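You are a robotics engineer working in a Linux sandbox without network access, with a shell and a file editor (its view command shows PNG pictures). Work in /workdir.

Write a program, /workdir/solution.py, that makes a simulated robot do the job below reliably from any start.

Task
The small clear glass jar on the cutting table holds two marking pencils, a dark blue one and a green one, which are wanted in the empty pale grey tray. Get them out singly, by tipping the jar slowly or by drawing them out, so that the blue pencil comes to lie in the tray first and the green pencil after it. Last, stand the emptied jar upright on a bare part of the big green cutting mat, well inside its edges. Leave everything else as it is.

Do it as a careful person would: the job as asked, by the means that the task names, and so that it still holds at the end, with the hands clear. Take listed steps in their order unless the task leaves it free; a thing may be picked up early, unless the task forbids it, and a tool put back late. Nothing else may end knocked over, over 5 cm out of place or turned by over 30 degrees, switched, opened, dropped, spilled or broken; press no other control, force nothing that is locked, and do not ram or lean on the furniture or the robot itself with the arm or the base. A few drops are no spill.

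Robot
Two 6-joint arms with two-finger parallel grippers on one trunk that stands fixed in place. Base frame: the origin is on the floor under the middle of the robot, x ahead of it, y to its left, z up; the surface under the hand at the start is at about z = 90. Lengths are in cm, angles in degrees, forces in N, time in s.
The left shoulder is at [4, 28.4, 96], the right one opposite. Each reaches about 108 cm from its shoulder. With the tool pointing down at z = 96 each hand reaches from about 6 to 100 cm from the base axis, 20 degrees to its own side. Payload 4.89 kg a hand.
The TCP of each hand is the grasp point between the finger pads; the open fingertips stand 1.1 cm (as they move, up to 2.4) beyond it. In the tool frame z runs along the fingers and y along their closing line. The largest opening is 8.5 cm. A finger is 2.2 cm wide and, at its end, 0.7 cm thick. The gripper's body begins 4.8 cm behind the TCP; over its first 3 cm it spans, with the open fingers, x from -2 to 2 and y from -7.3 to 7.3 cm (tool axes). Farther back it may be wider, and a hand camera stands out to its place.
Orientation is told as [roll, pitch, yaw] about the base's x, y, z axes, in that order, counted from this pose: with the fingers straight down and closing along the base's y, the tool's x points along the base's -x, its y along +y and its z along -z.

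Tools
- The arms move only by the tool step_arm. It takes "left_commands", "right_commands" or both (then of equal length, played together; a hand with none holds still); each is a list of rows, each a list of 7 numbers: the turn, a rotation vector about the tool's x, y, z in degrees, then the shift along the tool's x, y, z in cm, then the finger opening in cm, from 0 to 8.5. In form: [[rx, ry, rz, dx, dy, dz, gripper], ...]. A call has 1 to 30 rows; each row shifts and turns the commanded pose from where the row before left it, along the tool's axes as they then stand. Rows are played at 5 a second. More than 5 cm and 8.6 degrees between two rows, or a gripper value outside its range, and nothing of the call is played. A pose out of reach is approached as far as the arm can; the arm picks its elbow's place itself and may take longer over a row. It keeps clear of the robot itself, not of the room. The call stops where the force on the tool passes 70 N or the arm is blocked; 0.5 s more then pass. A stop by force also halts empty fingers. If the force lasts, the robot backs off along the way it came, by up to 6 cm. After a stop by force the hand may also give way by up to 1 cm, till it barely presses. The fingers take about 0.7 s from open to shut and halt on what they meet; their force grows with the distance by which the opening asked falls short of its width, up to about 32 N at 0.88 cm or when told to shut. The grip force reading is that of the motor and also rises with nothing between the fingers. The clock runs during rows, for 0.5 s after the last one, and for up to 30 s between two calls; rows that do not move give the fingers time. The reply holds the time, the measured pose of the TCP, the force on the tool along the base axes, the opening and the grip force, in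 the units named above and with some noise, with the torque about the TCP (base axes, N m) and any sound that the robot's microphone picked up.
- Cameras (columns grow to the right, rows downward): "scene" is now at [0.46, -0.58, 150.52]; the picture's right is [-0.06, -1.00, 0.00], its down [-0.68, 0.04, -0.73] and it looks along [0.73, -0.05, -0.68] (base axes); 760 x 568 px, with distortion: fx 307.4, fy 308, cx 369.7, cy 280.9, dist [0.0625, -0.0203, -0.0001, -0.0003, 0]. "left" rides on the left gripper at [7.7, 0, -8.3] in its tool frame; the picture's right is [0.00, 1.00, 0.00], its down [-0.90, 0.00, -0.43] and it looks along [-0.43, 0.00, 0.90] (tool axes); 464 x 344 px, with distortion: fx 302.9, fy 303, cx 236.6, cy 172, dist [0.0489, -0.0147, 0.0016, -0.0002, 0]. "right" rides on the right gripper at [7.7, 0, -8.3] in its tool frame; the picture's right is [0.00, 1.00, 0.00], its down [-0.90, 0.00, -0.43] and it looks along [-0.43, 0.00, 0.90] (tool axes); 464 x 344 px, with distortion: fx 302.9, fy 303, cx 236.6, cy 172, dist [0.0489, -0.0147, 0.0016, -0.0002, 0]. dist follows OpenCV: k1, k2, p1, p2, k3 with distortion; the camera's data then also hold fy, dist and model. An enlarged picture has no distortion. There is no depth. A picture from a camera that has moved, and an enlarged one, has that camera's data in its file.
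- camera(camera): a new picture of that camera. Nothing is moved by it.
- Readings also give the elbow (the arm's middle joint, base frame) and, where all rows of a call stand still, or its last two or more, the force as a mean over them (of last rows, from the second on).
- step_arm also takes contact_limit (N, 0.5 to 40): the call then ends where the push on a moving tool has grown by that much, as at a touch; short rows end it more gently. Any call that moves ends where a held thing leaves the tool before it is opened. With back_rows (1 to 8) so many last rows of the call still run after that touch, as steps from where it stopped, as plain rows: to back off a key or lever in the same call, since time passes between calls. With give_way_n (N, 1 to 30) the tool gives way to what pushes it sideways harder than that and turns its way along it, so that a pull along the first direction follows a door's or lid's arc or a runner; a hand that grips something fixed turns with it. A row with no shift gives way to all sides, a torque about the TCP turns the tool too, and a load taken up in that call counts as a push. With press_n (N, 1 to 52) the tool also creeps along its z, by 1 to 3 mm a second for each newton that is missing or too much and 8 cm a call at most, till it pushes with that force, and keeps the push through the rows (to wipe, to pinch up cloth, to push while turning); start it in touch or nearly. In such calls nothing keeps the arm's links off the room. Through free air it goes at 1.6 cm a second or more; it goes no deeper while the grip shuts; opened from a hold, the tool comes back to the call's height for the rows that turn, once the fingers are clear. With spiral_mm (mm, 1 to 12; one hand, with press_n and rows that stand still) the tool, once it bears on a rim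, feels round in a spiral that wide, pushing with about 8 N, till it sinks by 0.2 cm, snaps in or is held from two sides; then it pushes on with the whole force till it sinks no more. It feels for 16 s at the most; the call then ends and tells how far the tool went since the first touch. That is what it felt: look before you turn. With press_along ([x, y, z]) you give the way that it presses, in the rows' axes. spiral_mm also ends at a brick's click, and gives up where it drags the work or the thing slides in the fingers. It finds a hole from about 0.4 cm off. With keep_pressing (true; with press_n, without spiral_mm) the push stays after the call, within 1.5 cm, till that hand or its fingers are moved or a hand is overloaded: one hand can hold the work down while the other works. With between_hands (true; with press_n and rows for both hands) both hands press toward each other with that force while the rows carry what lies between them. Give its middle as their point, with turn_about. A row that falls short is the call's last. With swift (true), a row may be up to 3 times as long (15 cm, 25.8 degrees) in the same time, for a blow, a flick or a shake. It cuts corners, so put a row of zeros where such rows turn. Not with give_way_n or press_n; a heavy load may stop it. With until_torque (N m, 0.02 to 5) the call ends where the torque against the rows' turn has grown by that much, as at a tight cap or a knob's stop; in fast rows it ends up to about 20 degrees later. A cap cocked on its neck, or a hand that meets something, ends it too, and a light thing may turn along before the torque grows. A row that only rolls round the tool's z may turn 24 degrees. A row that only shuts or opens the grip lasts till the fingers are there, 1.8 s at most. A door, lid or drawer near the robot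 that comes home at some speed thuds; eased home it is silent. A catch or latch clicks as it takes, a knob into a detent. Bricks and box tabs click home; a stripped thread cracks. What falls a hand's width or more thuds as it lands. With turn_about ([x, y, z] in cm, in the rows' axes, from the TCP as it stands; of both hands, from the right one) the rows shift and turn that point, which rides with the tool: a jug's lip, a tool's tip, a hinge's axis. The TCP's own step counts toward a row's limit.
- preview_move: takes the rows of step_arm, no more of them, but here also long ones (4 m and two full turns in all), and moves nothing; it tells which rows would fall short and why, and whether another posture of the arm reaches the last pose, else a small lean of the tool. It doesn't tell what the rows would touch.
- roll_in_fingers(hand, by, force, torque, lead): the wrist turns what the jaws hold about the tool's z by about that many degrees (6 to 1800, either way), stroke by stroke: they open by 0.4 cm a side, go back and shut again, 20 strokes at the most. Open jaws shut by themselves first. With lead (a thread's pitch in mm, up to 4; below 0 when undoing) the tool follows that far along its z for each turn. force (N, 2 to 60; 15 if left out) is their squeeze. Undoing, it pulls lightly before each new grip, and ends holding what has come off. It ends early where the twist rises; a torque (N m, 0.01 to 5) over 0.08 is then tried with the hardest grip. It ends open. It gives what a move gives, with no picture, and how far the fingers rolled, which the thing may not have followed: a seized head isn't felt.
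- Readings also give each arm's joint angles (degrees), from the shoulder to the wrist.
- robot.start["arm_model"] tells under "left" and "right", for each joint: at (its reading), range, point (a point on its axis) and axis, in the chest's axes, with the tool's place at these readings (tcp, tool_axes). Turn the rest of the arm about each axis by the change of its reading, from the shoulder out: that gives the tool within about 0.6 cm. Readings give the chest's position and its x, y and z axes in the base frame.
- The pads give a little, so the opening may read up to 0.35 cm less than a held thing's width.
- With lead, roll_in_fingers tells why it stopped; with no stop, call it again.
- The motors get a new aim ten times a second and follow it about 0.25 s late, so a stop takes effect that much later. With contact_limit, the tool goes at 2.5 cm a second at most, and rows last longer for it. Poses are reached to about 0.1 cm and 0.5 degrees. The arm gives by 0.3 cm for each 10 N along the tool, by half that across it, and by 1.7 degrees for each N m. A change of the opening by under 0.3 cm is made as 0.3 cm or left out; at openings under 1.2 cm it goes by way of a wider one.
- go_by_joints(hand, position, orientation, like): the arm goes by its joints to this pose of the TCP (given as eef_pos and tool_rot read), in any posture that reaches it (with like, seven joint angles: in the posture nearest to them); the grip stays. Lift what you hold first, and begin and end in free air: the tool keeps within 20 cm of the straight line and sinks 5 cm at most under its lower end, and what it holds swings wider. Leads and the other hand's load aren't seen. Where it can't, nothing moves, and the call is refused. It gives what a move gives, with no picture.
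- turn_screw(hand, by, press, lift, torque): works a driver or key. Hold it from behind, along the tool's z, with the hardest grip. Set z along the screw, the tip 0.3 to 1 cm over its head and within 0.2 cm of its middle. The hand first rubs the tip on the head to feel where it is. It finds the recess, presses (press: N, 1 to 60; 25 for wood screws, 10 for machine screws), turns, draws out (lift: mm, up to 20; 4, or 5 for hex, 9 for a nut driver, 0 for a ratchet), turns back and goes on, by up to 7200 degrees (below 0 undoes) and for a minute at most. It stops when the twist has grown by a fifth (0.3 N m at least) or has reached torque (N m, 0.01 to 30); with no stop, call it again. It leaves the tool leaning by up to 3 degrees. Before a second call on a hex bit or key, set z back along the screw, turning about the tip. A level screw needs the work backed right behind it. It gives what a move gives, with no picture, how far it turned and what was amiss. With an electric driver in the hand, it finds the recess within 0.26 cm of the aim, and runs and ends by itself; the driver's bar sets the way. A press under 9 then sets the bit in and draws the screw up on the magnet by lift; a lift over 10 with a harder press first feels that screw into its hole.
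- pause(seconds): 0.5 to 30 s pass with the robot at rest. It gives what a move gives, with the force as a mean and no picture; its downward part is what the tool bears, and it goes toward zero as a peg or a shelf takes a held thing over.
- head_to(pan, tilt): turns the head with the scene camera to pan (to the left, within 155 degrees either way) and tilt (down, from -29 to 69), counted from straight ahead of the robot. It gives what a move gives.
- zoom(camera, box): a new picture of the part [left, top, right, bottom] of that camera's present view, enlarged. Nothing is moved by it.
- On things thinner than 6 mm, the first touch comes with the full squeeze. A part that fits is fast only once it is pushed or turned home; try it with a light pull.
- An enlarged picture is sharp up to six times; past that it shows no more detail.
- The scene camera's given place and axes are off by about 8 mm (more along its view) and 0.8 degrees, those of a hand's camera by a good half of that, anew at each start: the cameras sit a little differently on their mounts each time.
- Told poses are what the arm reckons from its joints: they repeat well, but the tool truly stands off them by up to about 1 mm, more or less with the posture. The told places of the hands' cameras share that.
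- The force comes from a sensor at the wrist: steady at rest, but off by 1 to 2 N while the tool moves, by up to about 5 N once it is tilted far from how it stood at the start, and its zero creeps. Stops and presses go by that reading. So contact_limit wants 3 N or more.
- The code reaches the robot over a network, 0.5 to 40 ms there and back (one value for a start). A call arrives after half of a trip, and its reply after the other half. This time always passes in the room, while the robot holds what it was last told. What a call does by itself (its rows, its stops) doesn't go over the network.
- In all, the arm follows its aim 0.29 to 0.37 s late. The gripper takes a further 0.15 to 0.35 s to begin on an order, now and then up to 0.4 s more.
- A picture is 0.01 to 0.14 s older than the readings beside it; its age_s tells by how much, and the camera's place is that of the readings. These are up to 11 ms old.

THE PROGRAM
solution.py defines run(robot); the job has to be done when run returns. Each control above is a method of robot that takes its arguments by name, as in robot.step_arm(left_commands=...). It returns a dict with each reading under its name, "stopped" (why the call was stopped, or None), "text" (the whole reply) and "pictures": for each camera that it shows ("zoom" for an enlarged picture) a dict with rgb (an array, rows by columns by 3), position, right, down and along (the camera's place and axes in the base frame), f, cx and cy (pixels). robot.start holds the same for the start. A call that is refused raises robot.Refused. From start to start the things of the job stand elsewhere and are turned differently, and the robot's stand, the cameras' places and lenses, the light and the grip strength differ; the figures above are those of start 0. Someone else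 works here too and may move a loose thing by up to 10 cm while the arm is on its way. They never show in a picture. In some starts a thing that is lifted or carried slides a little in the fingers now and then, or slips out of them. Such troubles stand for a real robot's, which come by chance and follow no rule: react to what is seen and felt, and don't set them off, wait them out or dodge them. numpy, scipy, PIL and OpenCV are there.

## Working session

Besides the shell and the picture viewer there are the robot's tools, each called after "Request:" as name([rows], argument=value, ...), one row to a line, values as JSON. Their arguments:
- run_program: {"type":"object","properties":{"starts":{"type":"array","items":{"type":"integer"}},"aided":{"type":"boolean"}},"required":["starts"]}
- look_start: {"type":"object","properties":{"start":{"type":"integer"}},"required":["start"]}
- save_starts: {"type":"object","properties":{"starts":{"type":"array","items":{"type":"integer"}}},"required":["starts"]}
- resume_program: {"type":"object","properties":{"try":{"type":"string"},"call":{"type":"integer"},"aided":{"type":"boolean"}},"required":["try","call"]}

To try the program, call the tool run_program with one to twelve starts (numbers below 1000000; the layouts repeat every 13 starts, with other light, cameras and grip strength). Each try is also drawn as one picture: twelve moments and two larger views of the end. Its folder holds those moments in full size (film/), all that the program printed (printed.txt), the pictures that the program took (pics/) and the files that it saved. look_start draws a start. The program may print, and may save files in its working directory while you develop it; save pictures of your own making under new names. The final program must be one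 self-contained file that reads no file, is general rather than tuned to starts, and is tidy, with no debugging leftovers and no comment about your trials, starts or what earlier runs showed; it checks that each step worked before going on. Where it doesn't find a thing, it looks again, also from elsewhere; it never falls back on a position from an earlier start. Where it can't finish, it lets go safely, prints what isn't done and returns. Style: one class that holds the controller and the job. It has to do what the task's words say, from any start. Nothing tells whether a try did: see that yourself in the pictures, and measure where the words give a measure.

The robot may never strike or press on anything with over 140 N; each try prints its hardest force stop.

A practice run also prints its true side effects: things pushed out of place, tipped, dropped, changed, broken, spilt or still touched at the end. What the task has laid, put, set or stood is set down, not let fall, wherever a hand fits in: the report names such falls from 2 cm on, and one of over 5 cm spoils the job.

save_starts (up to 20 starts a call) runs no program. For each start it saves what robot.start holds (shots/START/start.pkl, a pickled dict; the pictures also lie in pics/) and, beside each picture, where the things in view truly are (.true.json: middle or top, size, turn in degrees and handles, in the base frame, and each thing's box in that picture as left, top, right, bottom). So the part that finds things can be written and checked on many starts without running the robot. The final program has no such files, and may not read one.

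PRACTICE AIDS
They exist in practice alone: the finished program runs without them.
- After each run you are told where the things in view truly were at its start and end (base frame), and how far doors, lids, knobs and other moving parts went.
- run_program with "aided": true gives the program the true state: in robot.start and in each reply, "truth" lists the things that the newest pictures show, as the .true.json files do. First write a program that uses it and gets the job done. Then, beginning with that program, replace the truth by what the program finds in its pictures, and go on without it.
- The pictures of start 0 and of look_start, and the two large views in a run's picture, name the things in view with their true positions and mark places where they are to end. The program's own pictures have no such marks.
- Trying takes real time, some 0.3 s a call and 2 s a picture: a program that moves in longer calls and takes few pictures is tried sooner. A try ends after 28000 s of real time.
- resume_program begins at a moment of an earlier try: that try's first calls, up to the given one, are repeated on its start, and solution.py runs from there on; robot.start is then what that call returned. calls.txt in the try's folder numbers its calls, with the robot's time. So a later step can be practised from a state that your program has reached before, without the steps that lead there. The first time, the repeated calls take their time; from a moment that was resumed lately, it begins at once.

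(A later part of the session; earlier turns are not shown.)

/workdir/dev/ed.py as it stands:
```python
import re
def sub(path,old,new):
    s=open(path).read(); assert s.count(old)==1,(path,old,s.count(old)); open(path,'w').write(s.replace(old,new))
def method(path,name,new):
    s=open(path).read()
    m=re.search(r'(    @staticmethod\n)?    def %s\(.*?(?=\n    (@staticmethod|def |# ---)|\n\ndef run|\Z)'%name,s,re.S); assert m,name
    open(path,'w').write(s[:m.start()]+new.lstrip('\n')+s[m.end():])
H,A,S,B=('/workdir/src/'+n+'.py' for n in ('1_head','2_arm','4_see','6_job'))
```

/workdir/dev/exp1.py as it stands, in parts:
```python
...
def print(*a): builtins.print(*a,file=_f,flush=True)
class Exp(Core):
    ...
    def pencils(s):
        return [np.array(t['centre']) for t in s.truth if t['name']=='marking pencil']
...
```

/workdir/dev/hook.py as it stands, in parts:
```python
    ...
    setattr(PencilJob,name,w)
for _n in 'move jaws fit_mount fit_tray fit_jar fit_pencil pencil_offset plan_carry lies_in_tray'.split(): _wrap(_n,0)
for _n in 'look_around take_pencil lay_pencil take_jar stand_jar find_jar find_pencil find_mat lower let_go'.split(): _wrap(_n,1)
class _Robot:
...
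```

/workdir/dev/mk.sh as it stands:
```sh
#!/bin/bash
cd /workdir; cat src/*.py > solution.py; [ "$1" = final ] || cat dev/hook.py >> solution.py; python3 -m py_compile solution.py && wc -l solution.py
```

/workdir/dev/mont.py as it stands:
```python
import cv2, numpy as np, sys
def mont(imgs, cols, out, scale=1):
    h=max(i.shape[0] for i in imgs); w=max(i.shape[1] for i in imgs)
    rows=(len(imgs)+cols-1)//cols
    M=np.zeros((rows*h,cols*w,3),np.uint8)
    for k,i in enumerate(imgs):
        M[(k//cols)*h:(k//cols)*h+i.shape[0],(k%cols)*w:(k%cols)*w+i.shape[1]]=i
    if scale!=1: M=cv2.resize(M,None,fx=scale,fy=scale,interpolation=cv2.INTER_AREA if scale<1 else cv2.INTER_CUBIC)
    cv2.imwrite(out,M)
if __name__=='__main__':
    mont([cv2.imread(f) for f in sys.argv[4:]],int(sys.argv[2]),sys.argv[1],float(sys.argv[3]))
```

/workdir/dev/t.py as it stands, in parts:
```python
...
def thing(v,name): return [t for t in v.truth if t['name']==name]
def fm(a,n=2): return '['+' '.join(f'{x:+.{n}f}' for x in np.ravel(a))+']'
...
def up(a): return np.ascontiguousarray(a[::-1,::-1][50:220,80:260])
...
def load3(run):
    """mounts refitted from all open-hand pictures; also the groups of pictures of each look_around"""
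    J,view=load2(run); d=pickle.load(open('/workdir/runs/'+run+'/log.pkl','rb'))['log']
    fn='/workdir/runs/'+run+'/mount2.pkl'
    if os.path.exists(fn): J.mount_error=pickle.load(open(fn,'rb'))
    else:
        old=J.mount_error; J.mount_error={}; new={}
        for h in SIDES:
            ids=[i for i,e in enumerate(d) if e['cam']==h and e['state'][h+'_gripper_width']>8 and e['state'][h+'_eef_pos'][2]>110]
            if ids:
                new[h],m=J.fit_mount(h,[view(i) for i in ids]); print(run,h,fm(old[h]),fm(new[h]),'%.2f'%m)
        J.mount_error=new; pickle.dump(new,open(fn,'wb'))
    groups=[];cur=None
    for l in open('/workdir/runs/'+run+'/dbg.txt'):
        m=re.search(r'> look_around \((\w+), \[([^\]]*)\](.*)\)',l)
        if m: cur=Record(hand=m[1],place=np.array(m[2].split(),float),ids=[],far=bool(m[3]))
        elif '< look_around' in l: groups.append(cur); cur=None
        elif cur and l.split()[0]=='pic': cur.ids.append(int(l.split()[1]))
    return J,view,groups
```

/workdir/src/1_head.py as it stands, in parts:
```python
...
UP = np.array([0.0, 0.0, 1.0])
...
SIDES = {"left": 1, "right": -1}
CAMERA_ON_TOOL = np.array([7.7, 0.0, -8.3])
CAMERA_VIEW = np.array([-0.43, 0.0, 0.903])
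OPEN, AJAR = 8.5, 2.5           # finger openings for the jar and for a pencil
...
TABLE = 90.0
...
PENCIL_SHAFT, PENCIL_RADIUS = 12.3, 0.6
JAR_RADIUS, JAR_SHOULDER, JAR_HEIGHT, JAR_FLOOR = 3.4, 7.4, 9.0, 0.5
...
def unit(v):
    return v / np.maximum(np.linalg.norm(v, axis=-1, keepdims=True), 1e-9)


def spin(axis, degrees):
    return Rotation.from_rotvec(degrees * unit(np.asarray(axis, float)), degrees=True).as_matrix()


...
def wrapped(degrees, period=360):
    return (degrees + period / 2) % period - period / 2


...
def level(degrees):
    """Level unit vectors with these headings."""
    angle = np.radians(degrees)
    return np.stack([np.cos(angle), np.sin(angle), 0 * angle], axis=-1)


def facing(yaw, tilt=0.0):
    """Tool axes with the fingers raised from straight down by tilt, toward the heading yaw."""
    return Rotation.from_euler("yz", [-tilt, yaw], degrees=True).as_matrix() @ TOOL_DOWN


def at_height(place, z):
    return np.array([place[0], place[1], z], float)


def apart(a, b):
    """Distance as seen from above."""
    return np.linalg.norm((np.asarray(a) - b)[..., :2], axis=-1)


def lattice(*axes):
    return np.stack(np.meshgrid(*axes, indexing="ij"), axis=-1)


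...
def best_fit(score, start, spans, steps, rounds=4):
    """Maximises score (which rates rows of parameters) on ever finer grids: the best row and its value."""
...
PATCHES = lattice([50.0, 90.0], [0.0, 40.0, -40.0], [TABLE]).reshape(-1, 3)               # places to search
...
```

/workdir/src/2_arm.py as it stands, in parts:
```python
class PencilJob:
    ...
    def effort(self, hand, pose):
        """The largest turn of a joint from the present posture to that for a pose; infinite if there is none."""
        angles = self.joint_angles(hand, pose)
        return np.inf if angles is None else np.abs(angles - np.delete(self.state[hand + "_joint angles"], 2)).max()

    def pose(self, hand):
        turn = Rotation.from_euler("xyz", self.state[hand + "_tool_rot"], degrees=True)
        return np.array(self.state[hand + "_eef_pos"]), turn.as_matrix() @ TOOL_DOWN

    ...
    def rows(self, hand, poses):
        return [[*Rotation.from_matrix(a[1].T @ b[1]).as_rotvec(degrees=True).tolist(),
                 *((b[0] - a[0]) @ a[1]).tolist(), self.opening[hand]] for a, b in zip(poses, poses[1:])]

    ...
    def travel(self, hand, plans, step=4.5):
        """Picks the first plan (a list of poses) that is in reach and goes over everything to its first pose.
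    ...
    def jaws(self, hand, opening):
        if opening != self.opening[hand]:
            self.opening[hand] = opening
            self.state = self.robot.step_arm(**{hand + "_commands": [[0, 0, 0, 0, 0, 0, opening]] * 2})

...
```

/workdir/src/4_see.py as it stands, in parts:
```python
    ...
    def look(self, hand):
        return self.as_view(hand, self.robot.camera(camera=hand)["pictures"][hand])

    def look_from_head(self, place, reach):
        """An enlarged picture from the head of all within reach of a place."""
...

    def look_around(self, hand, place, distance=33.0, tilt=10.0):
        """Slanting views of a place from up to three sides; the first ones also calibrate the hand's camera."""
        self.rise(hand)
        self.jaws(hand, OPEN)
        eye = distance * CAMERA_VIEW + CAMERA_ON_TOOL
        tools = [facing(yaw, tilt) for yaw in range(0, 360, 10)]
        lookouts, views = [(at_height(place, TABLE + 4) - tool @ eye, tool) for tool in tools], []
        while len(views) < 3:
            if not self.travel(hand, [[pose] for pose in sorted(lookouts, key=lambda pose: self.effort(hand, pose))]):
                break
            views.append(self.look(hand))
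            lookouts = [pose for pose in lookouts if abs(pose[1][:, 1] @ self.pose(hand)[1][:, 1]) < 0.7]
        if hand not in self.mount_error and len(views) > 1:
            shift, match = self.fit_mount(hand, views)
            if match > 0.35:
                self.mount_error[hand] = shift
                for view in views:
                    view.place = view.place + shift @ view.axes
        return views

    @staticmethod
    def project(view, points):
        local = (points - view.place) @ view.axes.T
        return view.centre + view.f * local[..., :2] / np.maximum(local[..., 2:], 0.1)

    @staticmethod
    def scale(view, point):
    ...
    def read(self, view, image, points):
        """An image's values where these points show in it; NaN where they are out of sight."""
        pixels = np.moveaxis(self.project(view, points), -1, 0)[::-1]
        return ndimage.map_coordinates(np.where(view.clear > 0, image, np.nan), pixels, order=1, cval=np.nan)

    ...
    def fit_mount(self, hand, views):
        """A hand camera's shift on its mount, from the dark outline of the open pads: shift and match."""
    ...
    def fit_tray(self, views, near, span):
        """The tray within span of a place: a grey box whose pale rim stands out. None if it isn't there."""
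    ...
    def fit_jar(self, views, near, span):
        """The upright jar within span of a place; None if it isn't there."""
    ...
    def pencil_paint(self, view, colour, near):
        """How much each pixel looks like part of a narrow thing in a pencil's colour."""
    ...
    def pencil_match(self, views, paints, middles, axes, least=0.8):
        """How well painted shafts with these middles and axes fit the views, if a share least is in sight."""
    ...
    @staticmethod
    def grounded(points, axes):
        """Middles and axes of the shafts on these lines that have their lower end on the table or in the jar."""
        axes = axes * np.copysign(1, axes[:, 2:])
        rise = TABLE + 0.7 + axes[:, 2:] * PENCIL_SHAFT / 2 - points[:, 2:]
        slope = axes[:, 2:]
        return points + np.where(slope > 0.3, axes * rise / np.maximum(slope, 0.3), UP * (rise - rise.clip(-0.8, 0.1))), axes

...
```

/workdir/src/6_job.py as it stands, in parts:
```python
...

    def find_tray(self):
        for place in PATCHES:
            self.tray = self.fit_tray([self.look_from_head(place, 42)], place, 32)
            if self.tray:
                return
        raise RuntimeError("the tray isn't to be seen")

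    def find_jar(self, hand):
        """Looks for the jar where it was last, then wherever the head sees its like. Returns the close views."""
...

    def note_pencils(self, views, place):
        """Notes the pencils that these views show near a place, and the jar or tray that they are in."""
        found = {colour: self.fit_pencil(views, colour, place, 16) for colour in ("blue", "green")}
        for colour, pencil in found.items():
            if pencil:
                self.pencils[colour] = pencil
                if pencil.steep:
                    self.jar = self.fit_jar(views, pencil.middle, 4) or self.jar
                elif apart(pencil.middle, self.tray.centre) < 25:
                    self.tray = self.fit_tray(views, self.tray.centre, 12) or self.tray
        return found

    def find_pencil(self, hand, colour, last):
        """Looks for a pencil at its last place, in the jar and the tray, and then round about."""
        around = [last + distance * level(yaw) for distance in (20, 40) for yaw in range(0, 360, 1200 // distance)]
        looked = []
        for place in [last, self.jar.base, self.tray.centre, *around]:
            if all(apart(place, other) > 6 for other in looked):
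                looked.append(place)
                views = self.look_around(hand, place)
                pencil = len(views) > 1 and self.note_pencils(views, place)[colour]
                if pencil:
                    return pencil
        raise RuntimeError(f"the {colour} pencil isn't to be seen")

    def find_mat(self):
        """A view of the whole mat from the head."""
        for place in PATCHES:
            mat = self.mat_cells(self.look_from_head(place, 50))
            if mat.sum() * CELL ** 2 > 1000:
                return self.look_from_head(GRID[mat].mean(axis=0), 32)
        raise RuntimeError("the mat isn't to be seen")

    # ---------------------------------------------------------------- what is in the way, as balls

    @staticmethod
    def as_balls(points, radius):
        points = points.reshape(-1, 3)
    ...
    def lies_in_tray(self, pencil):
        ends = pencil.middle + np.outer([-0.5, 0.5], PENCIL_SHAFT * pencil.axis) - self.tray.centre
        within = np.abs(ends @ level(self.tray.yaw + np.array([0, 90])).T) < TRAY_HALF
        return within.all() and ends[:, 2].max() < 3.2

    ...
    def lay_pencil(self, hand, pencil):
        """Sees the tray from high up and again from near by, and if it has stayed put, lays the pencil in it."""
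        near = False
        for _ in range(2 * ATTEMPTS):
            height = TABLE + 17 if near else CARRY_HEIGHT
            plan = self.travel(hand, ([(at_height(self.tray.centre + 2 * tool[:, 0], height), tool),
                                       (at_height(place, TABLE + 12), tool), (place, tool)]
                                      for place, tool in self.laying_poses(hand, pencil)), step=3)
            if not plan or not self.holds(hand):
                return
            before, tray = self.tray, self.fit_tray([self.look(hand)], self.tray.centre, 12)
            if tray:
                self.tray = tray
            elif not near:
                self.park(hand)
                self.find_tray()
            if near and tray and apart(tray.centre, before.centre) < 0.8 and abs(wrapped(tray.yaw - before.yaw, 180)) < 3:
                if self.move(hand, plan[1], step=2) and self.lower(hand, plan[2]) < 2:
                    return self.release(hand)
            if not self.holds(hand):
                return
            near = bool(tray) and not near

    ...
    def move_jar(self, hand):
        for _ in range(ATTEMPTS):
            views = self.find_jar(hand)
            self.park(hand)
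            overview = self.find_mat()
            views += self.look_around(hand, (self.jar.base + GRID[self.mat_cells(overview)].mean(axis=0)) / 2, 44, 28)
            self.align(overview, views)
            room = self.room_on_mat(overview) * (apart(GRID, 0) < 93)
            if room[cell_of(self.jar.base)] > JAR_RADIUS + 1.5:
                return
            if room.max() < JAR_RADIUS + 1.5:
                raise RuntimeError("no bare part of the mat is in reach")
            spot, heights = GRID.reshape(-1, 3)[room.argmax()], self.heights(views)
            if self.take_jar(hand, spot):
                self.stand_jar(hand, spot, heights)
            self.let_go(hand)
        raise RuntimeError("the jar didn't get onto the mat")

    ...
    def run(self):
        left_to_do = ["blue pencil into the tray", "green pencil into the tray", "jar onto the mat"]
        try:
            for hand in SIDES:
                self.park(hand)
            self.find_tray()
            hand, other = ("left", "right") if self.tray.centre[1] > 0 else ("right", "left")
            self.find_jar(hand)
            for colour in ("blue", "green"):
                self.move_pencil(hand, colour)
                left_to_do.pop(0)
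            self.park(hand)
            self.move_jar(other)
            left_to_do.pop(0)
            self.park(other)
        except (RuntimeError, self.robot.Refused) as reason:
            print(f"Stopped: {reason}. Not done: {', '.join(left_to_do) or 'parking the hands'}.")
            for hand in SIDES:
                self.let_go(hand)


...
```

```bash
cd /workdir/dev; export OMP_NUM_THREADS=1 OPENBLAS_NUM_THREADS=1; cat > e20.py <<'EOF'
from ed import *
method(S,'look_around','''
    def look_around(self, hand, place, distance=33.0, tilt=10.0):
        """Views of a place from up to three sides, with the open hand."""
        self.rise(hand)
        self.jaws(hand, OPEN)
        eye = distance * CAMERA_VIEW + CAMERA_ON_TOOL
        tools = [facing(yaw, tilt) for yaw in range(0, 360, 10)]
        lookouts, views = [(at_height(place, TABLE + 4) - tool @ eye, tool) for tool in tools], []
        while len(views) < 3:
            if not self.travel(hand, [[pose] for pose in sorted(lookouts, key=lambda pose: self.effort(hand, pose))]):
                break
            views.append(self.look(hand))
            lookouts = [pose for pose in lookouts if abs(pose[1][:, 1] @ self.pose(hand)[1][:, 1]) < 0.7]
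        return views

    def calibrate(self, hand):
        """Finds how a hand's camera sits on its mount, looking straight down so that the table is behind the pads."""
        for place in ([62, 0], [75, 0], [62, 20 * SIDES[hand]]):
            views = self.look_around(hand, place, 31, -25)
            if len(views) > 1:
                shift, match = self.fit_mount(hand, views)
                if match > 0.5:
                    self.mount_error[hand] = shift
                    return
        raise RuntimeError(f"the {hand} camera doesn't show its fingers")
''')
method(S,'grounded','''
    @staticmethod
    def grounded(points, axes):
        """Middles and axes of the shafts on these lines that have their lower end on the table or in the jar."""
        axes = axes * np.copysign(1, axes[:, 2:])
        slope = axes[:, 2:]
        rise = TABLE + 0.7 + slope * PENCIL_SHAFT / 2 - points[:, 2:]
        slid, dropped = axes * rise / np.maximum(slope, 0.3), UP * (rise - rise.clip(-0.8, 0.1))
        return points + np.where(slope > 0.3, slid, dropped), axes
''')
method(S,'fit_pencil','''
    def fit_pencils(self, views, colour, near, span):
        """The best lying, leaning and standing fits of a pencil of this colour within span of a place."""
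        paints = [self.pencil_paint(view, colour, at_height(near, TABLE + 6)) for view in views]
        across = np.arange(-span, span, 0.4)
        cells = lattice(near[0] + across, near[1] + across, TABLE + np.arange(0.6, 14, 0.4)).reshape(-1, 3)
        votes = np.sort([np.nan_to_num(self.read(v, paint, cells)) for v, paint in zip(views, paints)], axis=0)
        votes = votes[:-1].mean(axis=0) ** 4 + 1e-12
        ends = cells[self.random.choice(len(cells), (2, 10000), p=votes / votes.sum())]
        middles, axes = self.grounded(ends.mean(axis=0), unit(ends[1] - ends[0] + 1e-6))
        matches, kinds = self.pencil_match(views, paints, middles, axes), np.digitize(axes[:, 2], [0.2, 0.8])

        def refined(middle, axis):
            side = unit(np.cross(axis, views[0].place - middle))
            frame = np.array([axis, side, np.cross(axis, side)])

            def shaft(rows):
                return self.grounded(middle + rows[:, :3] @ frame, unit(axis + rows[:, 3:] @ frame[1:]))

            row, match = best_fit(lambda rows: self.pencil_match(views, paints, *shaft(rows)), np.zeros(5),
                                  [2.4, 0.3, 0.3, 0.06, 0.06], [0.6, 0.3, 0.3, 0.06, 0.06])
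            (centre,), (direction,) = shaft(row[None])
            return Record(colour=colour, middle=centre, axis=direction, steep=direction[2] > 0.6, match=match)

        best = {np.where(kinds == kind, matches, -1).argmax() for kind in range(3)}
        return [refined(middles[i], axes[i]) for i in best if matches[i] > 0.3]
''')
method(B,'find_tray','''
    def note_tray(self, tray):
        """Notes where the tray is now; a pencil that lies in it has gone along."""
        for pencil in filter(self.lies_in_tray, self.pencils.values()):
            turn = spin(UP, wrapped(tray.yaw - self.tray.yaw, 180))
            pencil.middle, pencil.axis = tray.centre + turn @ (pencil.middle - self.tray.centre), turn @ pencil.axis
        self.tray = tray

    def find_tray(self):
        for place in PATCHES:
            tray = self.fit_tray([self.look_from_head(place, 42)], place, 32)
            if tray:
                return self.note_tray(tray)
        raise RuntimeError("the tray isn't to be seen")
''')
method(B,'note_pencils','''
    def see_pencil(self, views, colour, place):
        """The pencil of this colour that the views show near a place, if any.

        A fit has to be the better, the less likely its place is: in the jar or the tray, lying, or propped up."""
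        best, lead = None, 0.0
        for pencil in self.fit_pencils(views, colour, place, 16):
            foot = pencil.middle - pencil.axis * PENCIL_SHAFT / 2
            jar = pencil.steep and self.fit_jar(views, foot, JAR_RADIUS)
            if jar:
                self.jar = jar
            needed = 0.5 if jar or self.lies_in_tray(pencil) else 0.72 if pencil.axis[2] < 0.2 else 0.78
            if pencil.match - needed > lead:
                best, lead = pencil, pencil.match - needed
        return best
''')
method(B,'find_pencil','''
    def find_pencil(self, hand, colour, last):
        """Looks for a pencil at its last place, in the jar and the tray, and then round about.

        The tray and the other pencil are noted as well where they are near it."""
        around = [last + distance * level(yaw) for distance in (20, 40) for yaw in range(0, 360, 1200 // distance)]
        looked = []
        for place in [last, self.jar.base, self.tray.centre, *around]:
            if any(apart(place, other) < 6 for other in looked):
                continue
            looked.append(place)
            views = self.look_around(hand, place)
            if len(views) < 2:
                continue
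            if apart(place, self.tray.centre) < 15:
                self.note_tray(self.fit_tray(views, self.tray.centre, 12) or self.tray)
            pencil = self.see_pencil(views, colour, place)
            if pencil:
                other = self.see_pencil(views, "green" if colour == "blue" else "blue", pencil.middle)
                for seen in (pencil, other):
                    if seen and apart(seen.middle, pencil.middle) < 10:
                        self.pencils[seen.colour] = seen
                return pencil
        raise RuntimeError(f"the {colour} pencil isn't to be seen")
''')
sub(B,'''            if tray:
                self.tray = tray
            elif not near:''','''            if tray:
                self.note_tray(tray)
            elif not near:''')
sub(B,'''            self.find_jar(hand)
            for colour''','''            self.calibrate(hand)
            self.find_jar(hand)
            for colour''')
sub(B,'''            self.move_jar(other)''','''            self.calibrate(other)
            self.move_jar(other)''')
sub('/workdir/dev/hook.py','fit_pencil ','fit_pencils see_pencil ')
EOF
python3 e20.py; cat > t12.py <<'EOF'
from t import *
res={}
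for s in range(100,112):
    J,view,groups=load3('008_start%d'%s)
    for g in groups:
        if g.far or len(g.ids)<2: continue
        vs=[view(i) for i in g.ids]
        tr=thing(view(0),'tea tray')[0]; J.tray=Record(centre=at_height(tr['centre'],90.35),yaw=tr['yaw'])
        ps=[t for v in vs for t in thing(v,'marking pencil')]
        for col in('blue','green'):
            t0=time.time()
            for r in J.fit_pencils(vs,col,g.place,16):
                d=min([np.linalg.norm(np.cross(np.array(p['centre'])-r.middle,r.axis))+max(0,np.linalg.norm(np.array(p['centre'])-r.middle)-2) for p in ps]+[99])
                foot=r.middle-r.axis*6.15
                kind='jar' if r.steep and J.fit_jar(vs,foot,3.4) else 'tray' if J.lies_in_tray(r) else 'flat' if r.axis[2]<0.2 else 'prop'
                res.setdefault((col,kind,d<1),[]).append((round(float(r.match),2),round(float(d),2),s,g.ids[0],fm(r.middle,0),round(float(r.axis[2]),2)))
print(time.time()-t0)
for k,v in sorted(res.items()):
    v.sort(reverse=not k[2]); print(k,len(v),v[:5], 'err',fm(np.percentile([x[1] for x in v],[50,90,100])) if k[2] else '')
EOF
timeout 550 python3 t12.py
```

```text
0.40776562690734863
('blue', 'flat', np.False_) 3 [(0.55, 40.2, 111, 5, '[+48 -35 +91]', 0.08), (0.36, 11.73, 107, 2, '[+47 -11 +92]', 0.04), (0.35, 11.5, 104, 5, '[+53 -16 +92]', 0.06)] err 
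('blue', 'jar', np.True_) 23 [(0.69, 0.19, 103, 5, '[+43 -6 +97]', 1.0), (0.74, 0.09, 111, 5, '[+50 -13 +97]', 1.0), (0.77, 0.28, 100, 5, '[+46 -1 +97]', 1.0), (0.82, 0.24, 103, 2, '[+43 -6 +97]', 1.0), (0.83, 0.39, 110, 2, '[+41 -12 +97]', 1.0)] err [+0.23 +0.46 +0.55]
('blue', 'prop', np.False_) 58 [(0.72, 30.35, 111, 5, '[+48 -33 +94]', 0.48), (0.7, 26.57, 109, 16, '[+44 -36 +94]', 0.6), (0.69, 28.55, 111, 16, '[+50 -31 +95]', 0.63), (0.66, 4.08, 102, 24, '[+46 +24 +96]', 0.86), (0.65, 16.93, 104, 15, '[+51 +26 +96]', 0.86)] err 
('blue', 'tray', np.False_) 2 [(0.32, 82.05, 101, 6, '[+56 +35 +92]', 0.1), (0.32, 81.39, 101, 6, '[+55 +34 +92]', 0.08)] err 
('blue', 'tray', np.True_) 31 [(0.77, 0.22, 105, 24, '[+53 +25 +91]', 0.04), (0.78, 0.11, 108, 13, '[+60 +27 +91]', 0.06), (0.79, 0.11, 104, 28, '[+56 +19 +91]', 0.03), (0.81, 0.13, 104, 15, '[+56 +19 +91]', 0.04), (0.82, 0.61, 110, 15, '[+48 +12 +91]', 0.09)] err [+0.33 +0.61 +0.76]
('green', 'flat', np.False_) 3 [(0.72, 28.85, 102, 27, '[+57 +4 +91]', 0.04), (0.45, 26.57, 102, 16, '[+56 +3 +91]', 0.04), (0.35, 27.12, 107, 13, '[+55 +12 +92]', 0.13)] err 
('green', 'jar', np.False_) 6 [(0.56, 1.01, 111, 5, '[+47 -11 +96]', 0.83), (0.47, 27.45, 103, 5, '[+56 -18 +95]', 0.71), (0.4, 1.42, 104, 5, '[+48 -9 +96]', 0.84), (0.39, 1.46, 104, 2, '[+48 -9 +96]', 0.84), (0.36, 1.34, 103, 2, '[+42 -4 +95]', 0.76)] err 
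('green', 'jar', np.True_) 34 [(0.68, 0.08, 108, 5, '[+42 -6 +97]', 1.0), (0.73, 0.1, 108, 2, '[+42 -5 +97]', 1.0), (0.83, 0.19, 109, 5, '[+41 -18 +97]', 1.0), (0.83, 0.29, 109, 2, '[+41 -17 +97]', 1.0), (0.89, 0.2, 100, 5, '[+44 +2 +97]', 1.0)] err [+0.20 +0.44 +0.60]
('green', 'prop', np.False_) 67 [(0.67, 8.67, 110, 28, '[+42 +12 +96]', 0.83), (0.64, 5.2, 102, 24, '[+51 +19 +96]', 0.81), (0.61, 8.22, 100, 27, '[+52 +19 +95]', 0.66), (0.6, 7.63, 104, 28, '[+54 +22 +95]', 0.77), (0.59, 29.41, 108, 13, '[+54 +4 +95]', 0.65)] err 
('green', 'prop', np.True_) 1 [(0.38, 0.99, 106, 2, '[+43 -16 +95]', 0.76)] err [+0.99 +0.99 +0.99]
('green', 'tray', np.True_) 22 [(0.77, 0.17, 105, 24, '[+49 +23 +91]', 0.06), (0.88, 0.25, 104, 28, '[+52 +19 +91]', 0.07), (0.9, 0.2, 104, 28, '[+52 +19 +91]', 0.03), (0.91, 0.35, 108, 24, '[+60 +27 +92]', 0.03), (0.91, 0.38, 108, 24, '[+60 +27 +92]', 0.02)] err [+0.32 +0.49 +0.78]
```

```bash
cd /workdir/dev; export OMP_NUM_THREADS=1 OPENBLAS_NUM_THREADS=1; grep -n "def see_pencil\|def calibrate\|def fit_pencils\|def note_tray" ../src/*.py; cat > e21.py <<'EOF'
from ed import *
method(B,'see_pencil','''
    def see_pencil(self, views, colour, place):
        """The pencil of this colour that the views show near a place, if any; a jar round it is noted.

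        A fit has to be the better, the less likely its place is: in the jar or the tray, lying, or propped up."""
        rated = []
        for pencil in self.fit_pencils(views, colour, place, 16):
            jar = pencil.steep and self.fit_jar(views, pencil.middle - pencil.axis * PENCIL_SHAFT / 2, JAR_RADIUS)
            needed = 0.55 if jar or self.lies_in_tray(pencil) else 0.73 if pencil.axis[2] < 0.2 else 0.78
            rated.append((pencil.match - needed, pencil, jar))
        lead, pencil, jar = max(rated, key=lambda rating: rating[0], default=(0, None, None))
        if lead <= 0:
            return None
        self.jar = jar or self.jar
        return pencil
''')
EOF
python3 e21.py; ./mk.sh
```

```text
../src/4_see.py:54:    def calibrate(self, hand):
../src/4_see.py:241:    def fit_pencils(self, views, colour, near, span):
../src/6_job.py:3:    def note_tray(self, tray):
../src/6_job.py:36:    def see_pencil(self, views, colour, place):
1006 solution.py
```

Request:
run_program(starts=[101,112,113,114,115,116,117,118,119,120,121,122], aided=true)

```text
start 101: the program ran to its end; ended at 352 s after 204 calls; force stops 0; side effects: none; picture: runs/009_start101/film.png
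truly, at the start (base frame, cm): marking pencil middle [38.6, -10.5, 97.5], turned -70.0 degrees; tea tray middle [48.1, 25.1, 93.0], turned -166.0 degrees; marking pencil middle [36.4, -7.9, 97.5], turned 80.0 degrees; pencil jar middle [37.5, -9.2, 94.5], turned -170.0 degrees; craft mat top [89.9, -8.1, 90.3], turned -150.0 degrees; seam glue bottle middle [56.7, -32.6, 94.4], turned -150.0 degrees; pincushion middle [56.2, -17.9, 91.6], turned -150.0 degrees; sponge middle [45.1, -39.5, 91.6]; card template middle [62.7, -44.8, 90.1], turned -149.0 degrees; quilt block middle [63.0, -2.1, 90.4], its own corners [[64.2, 10.7, 90.2], [50.4, -1.9, 90.2], [61.6, -14.4, 90.5], [75.4, -1.8, 90.6]], 100% lying open
truly, at the end (base frame, cm): marking pencil middle [52.4, 25.1, 90.9], turned -75.0 degrees; tea tray middle [48.1, 25.1, 93.0], turned -166.0 degrees; marking pencil middle [47.1, 26.4, 90.9], turned 104.0 degrees; pencil jar middle [78.5, -15.6, 94.8], turned -170.0 degrees; craft mat top [89.9, -8.1, 90.3], turned -150.0 degrees; sponge middle [45.1, -39.5, 91.6]; seam glue bottle middle [56.7, -32.6, 94.4], turned -150.0 degrees
truly, parts that move: right pedestal top drawer slides from 0 (shut) to 359 (open) mm: 0 at the start, 0 to 0 on the way, 0 at the end
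t 351.8 pics 53

start 112: the program ran to its end; ended at 328 s after 196 calls; force stops 0; side effects: none; picture: runs/009_start112/film.png
truly, at the start (base frame, cm): marking pencil middle [45.0, -3.0, 97.5], turned -21.0 degrees; tea tray middle [52.4, 25.4, 93.0], turned -130.0 degrees; marking pencil middle [41.6, -3.0, 97.5], turned 129.0 degrees; pencil jar middle [43.3, -3.0, 94.5], turned -121.0 degrees; craft mat top [94.9, -3.1, 90.3], turned -150.0 degrees; pincushion middle [61.2, -12.9, 91.6], turned -150.0 degrees; seam glue bottle middle [61.7, -27.6, 94.4], turned -150.0 degrees; sponge middle [50.1, -34.5, 91.6]
truly, at the end (base frame, cm): marking pencil middle [55.4, 28.1, 90.9], turned -40.0 degrees; tea tray middle [52.4, 25.4, 93.0], turned -130.0 degrees; marking pencil middle [49.6, 23.7, 90.9], turned 141.0 degrees; pencil jar middle [82.0, -10.0, 94.8], turned -123.0 degrees; craft mat top [94.9, -3.1, 90.3], turned -150.0 degrees; craft mat middle [94.9, -3.1, 90.1], turned -150.0 degrees; acrylic template middle [94.0, -20.4, 90.4], turned -138.0 degrees; quilt block middle [68.0, 2.9, 90.4], its own corners [[69.2, 15.7, 90.2], [55.4, 3.1, 90.2], [66.6, -9.4, 90.5], [80.4, 3.2, 90.6]], 100% lying open; pincushion middle [61.2, -12.9, 91.6], turned -150.0 degrees; wooden ruler middle [105.8, -5.9, 90.6], turned 162.0 degrees; seam glue bottle middle [61.7, -27.6, 94.4], turned -150.0 degrees; pattern booklet middle [85.7, 16.5, 90.9], turned -147.0 degrees; card template middle [67.7, -39.8, 90.1], turned -149.0 degrees; right pedestal top drawer middle [61.2, -39.5, 73.6], slid to 0.0 (shut 0.0, open 35.9)
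truly, parts that move: right pedestal top drawer slides from 0 (shut) to 359 (open) mm: 0 at the start, 0 to 0 on the way, 0 at the end
Stopped: the right hand can't get out of the way. Not done: jar onto the mat.
t 327.8 pics 52

start 113: the program ran to its end; ended at 361 s after 205 calls; force stops 0; side effects: none; picture: runs/009_start113/film.png
truly, at the start (base frame, cm): marking pencil middle [46.7, -1.0, 97.5], turned -72.0 degrees; tea tray middle [49.7, 22.8, 93.0], turned -144.0 degrees; marking pencil middle [44.5, 1.7, 97.5], turned 78.0 degrees; pencil jar middle [45.6, 0.4, 94.5], turned -172.0 degrees; craft mat top [89.9, -8.1, 90.3], turned -150.0 degrees; pincushion middle [56.2, -17.9, 91.6], turned -150.0 degrees; seam glue bottle middle [56.7, -32.7, 94.4], turned -150.0 degrees; sponge middle [45.1, -39.5, 91.6]; quilt block middle [63.0, -2.2, 90.4], its own corners [[64.2, 10.7, 90.2], [50.4, -1.9, 90.2], [61.6, -14.4, 90.5], [75.4, -1.8, 90.6]], 100% lying open; pattern booklet middle [80.7, 11.5, 90.9], turned -147.0 degrees
truly, at the end (base frame, cm): marking pencil middle [53.7, 24.5, 90.9], turned -55.0 degrees; tea tray middle [49.7, 22.8, 93.0], turned -144.0 degrees; marking pencil middle [49.5, 23.9, 90.9], turned 125.0 degrees; pencil jar middle [77.7, -15.5, 94.8], turned -172.0 degrees; craft mat top [89.9, -8.1, 90.3], turned -150.0 degrees; sponge middle [45.1, -39.5, 91.6]; seam glue bottle middle [56.7, -32.7, 94.4], turned -150.0 degrees; card template middle [62.7, -44.8, 90.1], turned -149.0 degrees
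truly, parts that move: right pedestal top drawer slides from 0 (shut) to 359 (open) mm: 0 at the start, 0 to 0 on the way, 0 at the end
t 360.5 pics 54

start 114: the program ran to its end; ended at 412 s after 250 calls; force stops 0; side effects: none; picture: runs/009_start114/film.png
truly, at the start (base frame, cm): marking pencil middle [38.6, -10.5, 97.5], turned -70.0 degrees; tea tray middle [48.1, 25.1, 93.0], turned -166.0 degrees; marking pencil middle [36.4, -7.9, 97.5], turned 80.0 degrees; pencil jar middle [37.5, -9.2, 94.5], turned -170.0 degrees; craft mat top [89.9, -8.1, 90.3], turned -150.0 degrees; seam glue bottle middle [56.7, -32.6, 94.4], turned -150.0 degrees; pincushion middle [56.2, -17.9, 91.6], turned -150.0 degrees; sponge middle [45.1, -39.5, 91.6]; quilt block middle [63.0, -2.1, 90.4], its own corners [[64.2, 10.7, 90.2], [50.4, -1.9, 90.2], [61.6, -14.4, 90.5], [75.4, -1.8, 90.6]], 100% lying open; card template middle [62.7, -44.8, 90.1], turned -149.0 degrees; pattern booklet middle [80.7, 11.5, 90.9], turned -147.0 degrees
truly, at the end (base frame, cm): marking pencil middle [48.8, 24.1, 90.9], turned -76.0 degrees; tea tray middle [48.1, 25.1, 93.0], turned -166.0 degrees; marking pencil middle [44.2, 25.5, 90.9], turned 104.0 degrees; pencil jar middle [76.8, -16.0, 94.8], turned -168.0 degrees; craft mat top [89.9, -8.1, 90.3], turned -150.0 degrees; sponge middle [45.1, -39.5, 91.6]; seam glue bottle middle [56.7, -32.6, 94.4], turned -150.0 degrees
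truly, parts that move: right pedestal top drawer slides from 0 (shut) to 359 (open) mm: 0 at the start, 0 to 0 on the way, 0 at the end
t 412.2 pics 66

start 115: the program ran to its end; ended at 353 s after 200 calls; force stops 0; side effects: none; picture: runs/009_start115/film.png
truly, at the start (base frame, cm): marking pencil middle [41.8, -7.8, 97.5], turned -36.0 degrees; tea tray middle [46.8, 19.1, 93.0], turned 134.0 degrees; marking pencil middle [38.6, -6.8, 97.5], turned 114.0 degrees; pencil jar middle [40.2, -7.3, 94.5], turned -136.0 degrees; craft mat top [89.9, -8.1, 90.3], turned -150.0 degrees; seam glue bottle middle [56.7, -32.6, 94.4], turned -150.0 degrees; pincushion middle [56.2, -17.9, 91.6], turned -150.0 degrees; sponge middle [45.1, -39.5, 91.6]; card template middle [62.7, -44.8, 90.1], turned -149.0 degrees; quilt block middle [63.0, -2.1, 90.4], its own corners [[64.2, 10.7, 90.2], [50.4, -1.9, 90.2], [61.6, -14.4, 90.5], [75.4, -1.8, 90.6]], 100% lying open; pattern booklet middle [80.7, 11.5, 90.9], turned -147.0 degrees
truly, at the end (base frame, cm): marking pencil middle [43.3, 21.5, 90.9], turned 43.0 degrees; tea tray middle [46.8, 19.1, 93.0], turned 134.0 degrees; marking pencil middle [49.0, 18.5, 90.9], turned -136.0 degrees; pencil jar middle [77.6, -15.5, 94.8], turned -137.0 degrees; craft mat top [89.9, -8.1, 90.3], turned -150.0 degrees; sponge middle [45.1, -39.5, 91.6]; seam glue bottle middle [56.7, -32.6, 94.4], turned -150.0 degrees
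truly, parts that move: right pedestal top drawer slides from 0 (shut) to 359 (open) mm: 0 at the start, 0 to 0 on the way, 0 at the end
t 352.7 pics 51

start 116: the program ran to its end; ended at 555 s after 356 calls; force stops 0; side effects: none; picture: runs/009_start116/film.png
truly, at the start (base frame, cm): marking pencil middle [43.6, -6.5, 97.5], turned -79.0 degrees; tea tray middle [46.1, 18.3, 93.0], turned -165.0 degrees; marking pencil middle [41.8, -3.6, 97.5], turned 71.0 degrees; pencil jar middle [42.7, -5.0, 94.5], turned -179.0 degrees; craft mat top [89.9, -8.1, 90.3], turned -150.0 degrees; pincushion middle [56.2, -17.9, 91.6], turned -150.0 degrees; seam glue bottle middle [56.7, -32.7, 94.4], turned -150.0 degrees; sponge middle [45.1, -39.5, 91.6]; quilt block middle [63.0, -2.2, 90.4], its own corners [[64.2, 10.7, 90.2], [50.4, -1.9, 90.2], [61.6, -14.4, 90.5], [75.4, -1.8, 90.6]], 100% lying open
truly, at the end (base frame, cm): marking pencil middle [50.8, 18.3, 90.9], turned -76.0 degrees; tea tray middle [46.1, 18.3, 93.0], turned -165.0 degrees; marking pencil middle [46.2, 18.9, 90.9], turned -77.0 degrees; pencil jar middle [76.9, -15.0, 94.8], turned -180.0 degrees; craft mat top [89.9, -8.1, 90.3], turned -150.0 degrees; sponge middle [45.1, -39.5, 91.6]; seam glue bottle middle [56.7, -32.7, 94.4], turned -150.0 degrees
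truly, parts that move: right pedestal top drawer slides from 0 (shut) to 359 (open) mm: 0 at the start, 0 to 0 on the way, 0 at the end
t 554.8 pics 92

start 117: the program ran to its end; ended at 316 s after 181 calls; force stops 0; side effects: none; picture: runs/009_start117/film.png
truly, at the start (base frame, cm): marking pencil middle [50.7, -11.1, 97.5], turned -50.0 degrees; tea tray middle [54.4, 18.7, 93.0], turned -159.0 degrees; marking pencil middle [47.7, -9.4, 97.5], turned 100.0 degrees; pencil jar middle [49.2, -10.2, 94.5], turned -150.0 degrees; craft mat top [94.9, -13.1, 90.3], turned -150.0 degrees; seam glue bottle middle [61.7, -37.6, 94.4], turned -150.0 degrees; sponge middle [50.1, -44.5, 91.6]; pincushion middle [61.2, -22.9, 91.6], turned -150.0 degrees; card template middle [67.7, -49.8, 90.1], turned -149.0 degrees; quilt block middle [68.0, -7.1, 90.4], its own corners [[69.2, 5.7, 90.2], [55.4, -6.9, 90.2], [66.6, -19.4, 90.5], [80.4, -6.8, 90.6]], 100% lying open
truly, at the end (base frame, cm): marking pencil middle [56.0, 18.2, 90.9], turned -69.0 degrees; tea tray middle [54.4, 18.7, 93.0], turned -159.0 degrees; marking pencil middle [51.5, 18.6, 90.9], turned 112.0 degrees; pencil jar middle [83.4, -19.5, 94.8], turned -149.0 degrees; craft mat top [94.9, -13.1, 90.3], turned -150.0 degrees; craft mat middle [94.9, -13.1, 90.1], turned -150.0 degrees; acrylic template middle [94.0, -30.4, 90.4], turned -138.0 degrees; quilt block middle [68.0, -7.1, 90.4], its own corners [[69.2, 5.7, 90.2], [55.4, -6.9, 90.2], [66.6, -19.4, 90.5], [80.4, -6.8, 90.6]], 100% lying open; wooden ruler middle [105.8, -15.9, 90.6], turned 162.0 degrees; pincushion middle [61.2, -22.9, 91.6], turned -150.0 degrees; pattern booklet middle [85.7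, 6.5, 90.9], turned -147.0 degrees; seam glue bottle middle [61.7, -37.6, 94.4], turned -150.0 degrees; card template middle [67.7, -49.8, 90.1], turned -149.0 degrees; sponge middle [50.1, -44.5, 91.6]; right pedestal top drawer middle [61.2, -49.5, 73.6], slid to 0.0 (shut 0.0, open 35.9); quilted pouch middle [103.5, 20.6, 92.9]
truly, parts that move: right pedestal top drawer slides from 0 (shut) to 359 (open) mm: 0 at the start, 0 to 0 on the way, 0 at the end
Stopped: the right hand can't get out of the way. Not done: jar onto the mat.
t 316.0 pics 47

start 118: the program ran to its end; ended at 380 s after 197 calls; force stops 0; side effects: none; picture: runs/009_start118/film.png
truly, at the start (base frame, cm): marking pencil middle [35.8, -5.2, 97.5], turned 16.0 degrees; tea tray middle [48.9, 21.0, 93.0], turned 55.0 degrees; marking pencil middle [33.0, -7.2, 97.5], turned 166.0 degrees; pencil jar middle [34.4, -6.2, 94.5], turned -84.0 degrees; craft mat top [89.9, -8.1, 90.3], turned -150.0 degrees; seam glue bottle middle [56.7, -32.7, 94.4], turned -150.0 degrees; pincushion middle [56.2, -17.9, 91.6], turned -150.0 degrees; sponge middle [45.1, -39.5, 91.6]; card template middle [62.7, -44.8, 90.1], turned -149.0 degrees; quilt block middle [63.0, -2.2, 90.4], its own corners [[64.2, 10.7, 90.2], [50.4, -1.9, 90.2], [61.6, -14.4, 90.5], [75.4, -1.8, 90.6]], 100% lying open
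truly, at the end (base frame, cm): marking pencil middle [51.7, 23.5, 90.9], turned -34.0 degrees; tea tray middle [48.9, 21.0, 93.0], turned 55.0 degrees; marking pencil middle [46.9, 19.7, 90.9], turned -34.0 degrees; pencil jar middle [76.8, -15.0, 94.8], turned -74.0 degrees; craft mat top [89.9, -8.1, 90.3], turned -150.0 degrees; sponge middle [45.1, -39.5, 91.6]; seam glue bottle middle [56.7, -32.7, 94.4], turned -150.0 degrees
truly, parts that move: right pedestal top drawer slides from 0 (shut) to 359 (open) mm: 0 at the start, 0 to 0 on the way, 0 at the end
t 379.8 pics 50

start 119: the program ran to its end; ended at 332 s after 194 calls; force stops 0; side effects: none; picture: runs/009_start119/film.png
truly, at the start (base frame, cm): marking pencil middle [45.3, -12.9, 97.5], turned 15.0 degrees; tea tray middle [51.4, 23.0, 93.0], turned 95.0 degrees; marking pencil middle [42.5, -14.8, 97.5], turned 165.0 degrees; pencil jar middle [43.9, -13.8, 94.5], turned -85.0 degrees; craft mat top [89.9, -8.1, 90.3], turned -150.0 degrees; seam glue bottle middle [56.7, -32.7, 94.4], turned -150.0 degrees; sponge middle [45.1, -39.5, 91.6]; pincushion middle [56.2, -17.9, 91.6], turned -150.0 degrees; card template middle [62.7, -44.8, 90.1], turned -149.0 degrees; quilt block middle [63.0, -2.2, 90.4], its own corners [[64.2, 10.7, 90.2], [50.4, -1.9, 90.2], [61.6, -14.4, 90.5], [75.4, -1.8, 90.6]], 100% lying open
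truly, at the end (base frame, cm): marking pencil middle [52.0, 27.4, 90.9], turned 6.0 degrees; tea tray middle [51.4, 23.0, 93.0], turned 95.0 degrees; marking pencil middle [50.5, 23.3, 90.9], turned -173.0 degrees; pencil jar middle [77.2, -15.9, 94.8], turned -85.0 degrees; craft mat top [89.9, -8.1, 90.3], turned -150.0 degrees; sponge middle [45.1, -39.5, 91.6]; seam glue bottle middle [56.7, -32.7, 94.4], turned -150.0 degrees
truly, parts that move: right pedestal top drawer slides from 0 (shut) to 359 (open) mm: 0 at the start, 0 to 0 on the way, 0 at the end
t 331.9 pics 51

start 120: the program ran to its end; ended at 400 s after 232 calls; force stops 0; side effects: none; picture: runs/009_start120/film.png
truly, at the start (base frame, cm): marking pencil middle [44.0, -6.1, 97.5], turned -38.0 degrees; tea tray middle [50.6, 27.7, 93.0], turned -132.0 degrees; marking pencil middle [40.8, -5.1, 97.5], turned 112.0 degrees; pencil jar middle [42.4, -5.6, 94.5], turned -138.0 degrees; craft mat top [89.9, -3.1, 90.3], turned -150.0 degrees; seam glue bottle middle [56.7, -27.7, 94.4], turned -150.0 degrees; pincushion middle [56.2, -12.9, 91.6], turned -150.0 degrees; sponge middle [45.1, -34.5, 91.6]; card template middle [62.7, -39.8, 90.1], turned -149.0 degrees; quilt block middle [63.0, 2.8, 90.4], its own corners [[64.2, 15.7, 90.2], [50.4, 3.1, 90.2], [61.6, -9.4, 90.5], [75.4, 3.2, 90.6]], 100% lying open; pattern booklet middle [80.7, 16.5, 90.9], turned -147.0 degrees; acrylic template middle [89.0, -20.4, 90.4], turned -138.0 degrees
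truly, at the end (base frame, cm): marking pencil middle [54.2, 30.4, 90.9], turned -42.0 degrees; tea tray middle [50.6, 27.7, 93.0], turned -132.0 degrees; marking pencil middle [50.9, 29.6, 90.9], turned 138.0 degrees; pencil jar middle [77.7, -10.5, 94.8], turned 180.0 degrees; craft mat top [89.9, -3.1, 90.3], turned -150.0 degrees; sponge middle [45.1, -34.5, 91.6]
truly, parts that move: right pedestal top drawer slides from 0 (shut) to 359 (open) mm: 0 at the start, 0 to 0 on the way, 0 at the end
t 400.1 pics 61

start 121: the program ran to its end; ended at 334 s after 195 calls; force stops 0; side effects: none; picture: runs/009_start121/film.png
truly, at the start (base frame, cm): marking pencil middle [45.0, -5.1, 97.5], turned -14.0 degrees; tea tray middle [58.8, 22.7, 93.0], turned -93.0 degrees; marking pencil middle [41.6, -5.5, 97.5], turned 136.0 degrees; pencil jar middle [43.3, -5.3, 94.5], turned -114.0 degrees; craft mat top [89.9, -13.1, 90.3], turned -150.0 degrees; pincushion middle [56.2, -22.9, 91.6], turned -150.0 degrees; seam glue bottle middle [56.7, -37.7, 94.4], turned -150.0 degrees; sponge middle [45.1, -44.5, 91.6]; quilt block middle [63.0, -7.2, 90.4], its own corners [[64.2, 5.7, 90.2], [50.4, -6.9, 90.2], [61.6, -19.4, 90.5], [75.4, -6.8, 90.6]], 100% lying open; card template middle [62.7, -49.8, 90.1], turned -149.0 degrees
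truly, at the end (base frame, cm): marking pencil middle [60.1, 26.7, 90.9], turned -3.0 degrees; tea tray middle [58.8, 22.7, 93.0], turned -93.0 degrees; marking pencil middle [57.4, 21.7, 90.9], turned 177.0 degrees; pencil jar middle [76.1, -20.5, 94.8], turned -113.0 degrees; craft mat top [89.9, -13.1, 90.3], turned -150.0 degrees; sponge middle [45.1, -44.5, 91.6]; seam glue bottle middle [56.7, -37.7, 94.4], turned -150.0 degrees; card template middle [62.7, -49.8, 90.1], turned -149.0 degrees
truly, parts that move: right pedestal top drawer slides from 0 (shut) to 359 (open) mm: 0 at the start, 0 to 0 on the way, 0 at the end
t 334.1 pics 51

start 122: the program ran to its end; ended at 336 s after 195 calls; force stops 0; side effects: none; picture: runs/009_start122/film.png
truly, at the start (base frame, cm): marking pencil middle [44.1, -16.4, 97.5], turned 2.0 degrees; tea tray middle [49.6, 16.4, 93.0], turned -80.0 degrees; marking pencil middle [40.9, -17.6, 97.5], turned 152.0 degrees; pencil jar middle [42.5, -17.0, 94.5], turned -98.0 degrees; craft mat top [89.9, -13.1, 90.3], turned -150.0 degrees; seam glue bottle middle [56.7, -37.6, 94.4], turned -150.0 degrees; sponge middle [45.1, -44.5, 91.6]; quilt block middle [63.0, -7.1, 90.4], its own corners [[64.2, 5.7, 90.2], [50.4, -6.9, 90.2], [61.6, -19.4, 90.5], [75.4, -6.8, 90.6]], 100% lying open; pincushion middle [56.2, -22.9, 91.6], turned -150.0 degrees; pattern booklet middle [80.7, 6.5, 90.9], turned -147.0 degrees; card template middle [62.7, -49.8, 90.1], turned -149.0 degrees
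truly, at the end (base frame, cm): marking pencil middle [49.9, 20.8, 90.9], turned 10.0 degrees; tea tray middle [49.6, 16.4, 93.0], turned -80.0 degrees; marking pencil middle [48.9, 15.6, 90.9], turned -171.0 degrees; pencil jar middle [77.1, -21.5, 94.8], turned -98.0 degrees; craft mat top [89.9, -13.1, 90.3], turned -150.0 degrees; sponge middle [45.1, -44.5, 91.6]; seam glue bottle middle [56.7, -37.6, 94.4], turned -150.0 degrees; card template middle [62.7, -49.8, 90.1], turned -149.0 degrees
truly, parts that move: right pedestal top drawer slides from 0 (shut) to 359 (open) mm: 0 at the start, 0 to 0 on the way, 0 at the end
t 335.8 pics 51
```

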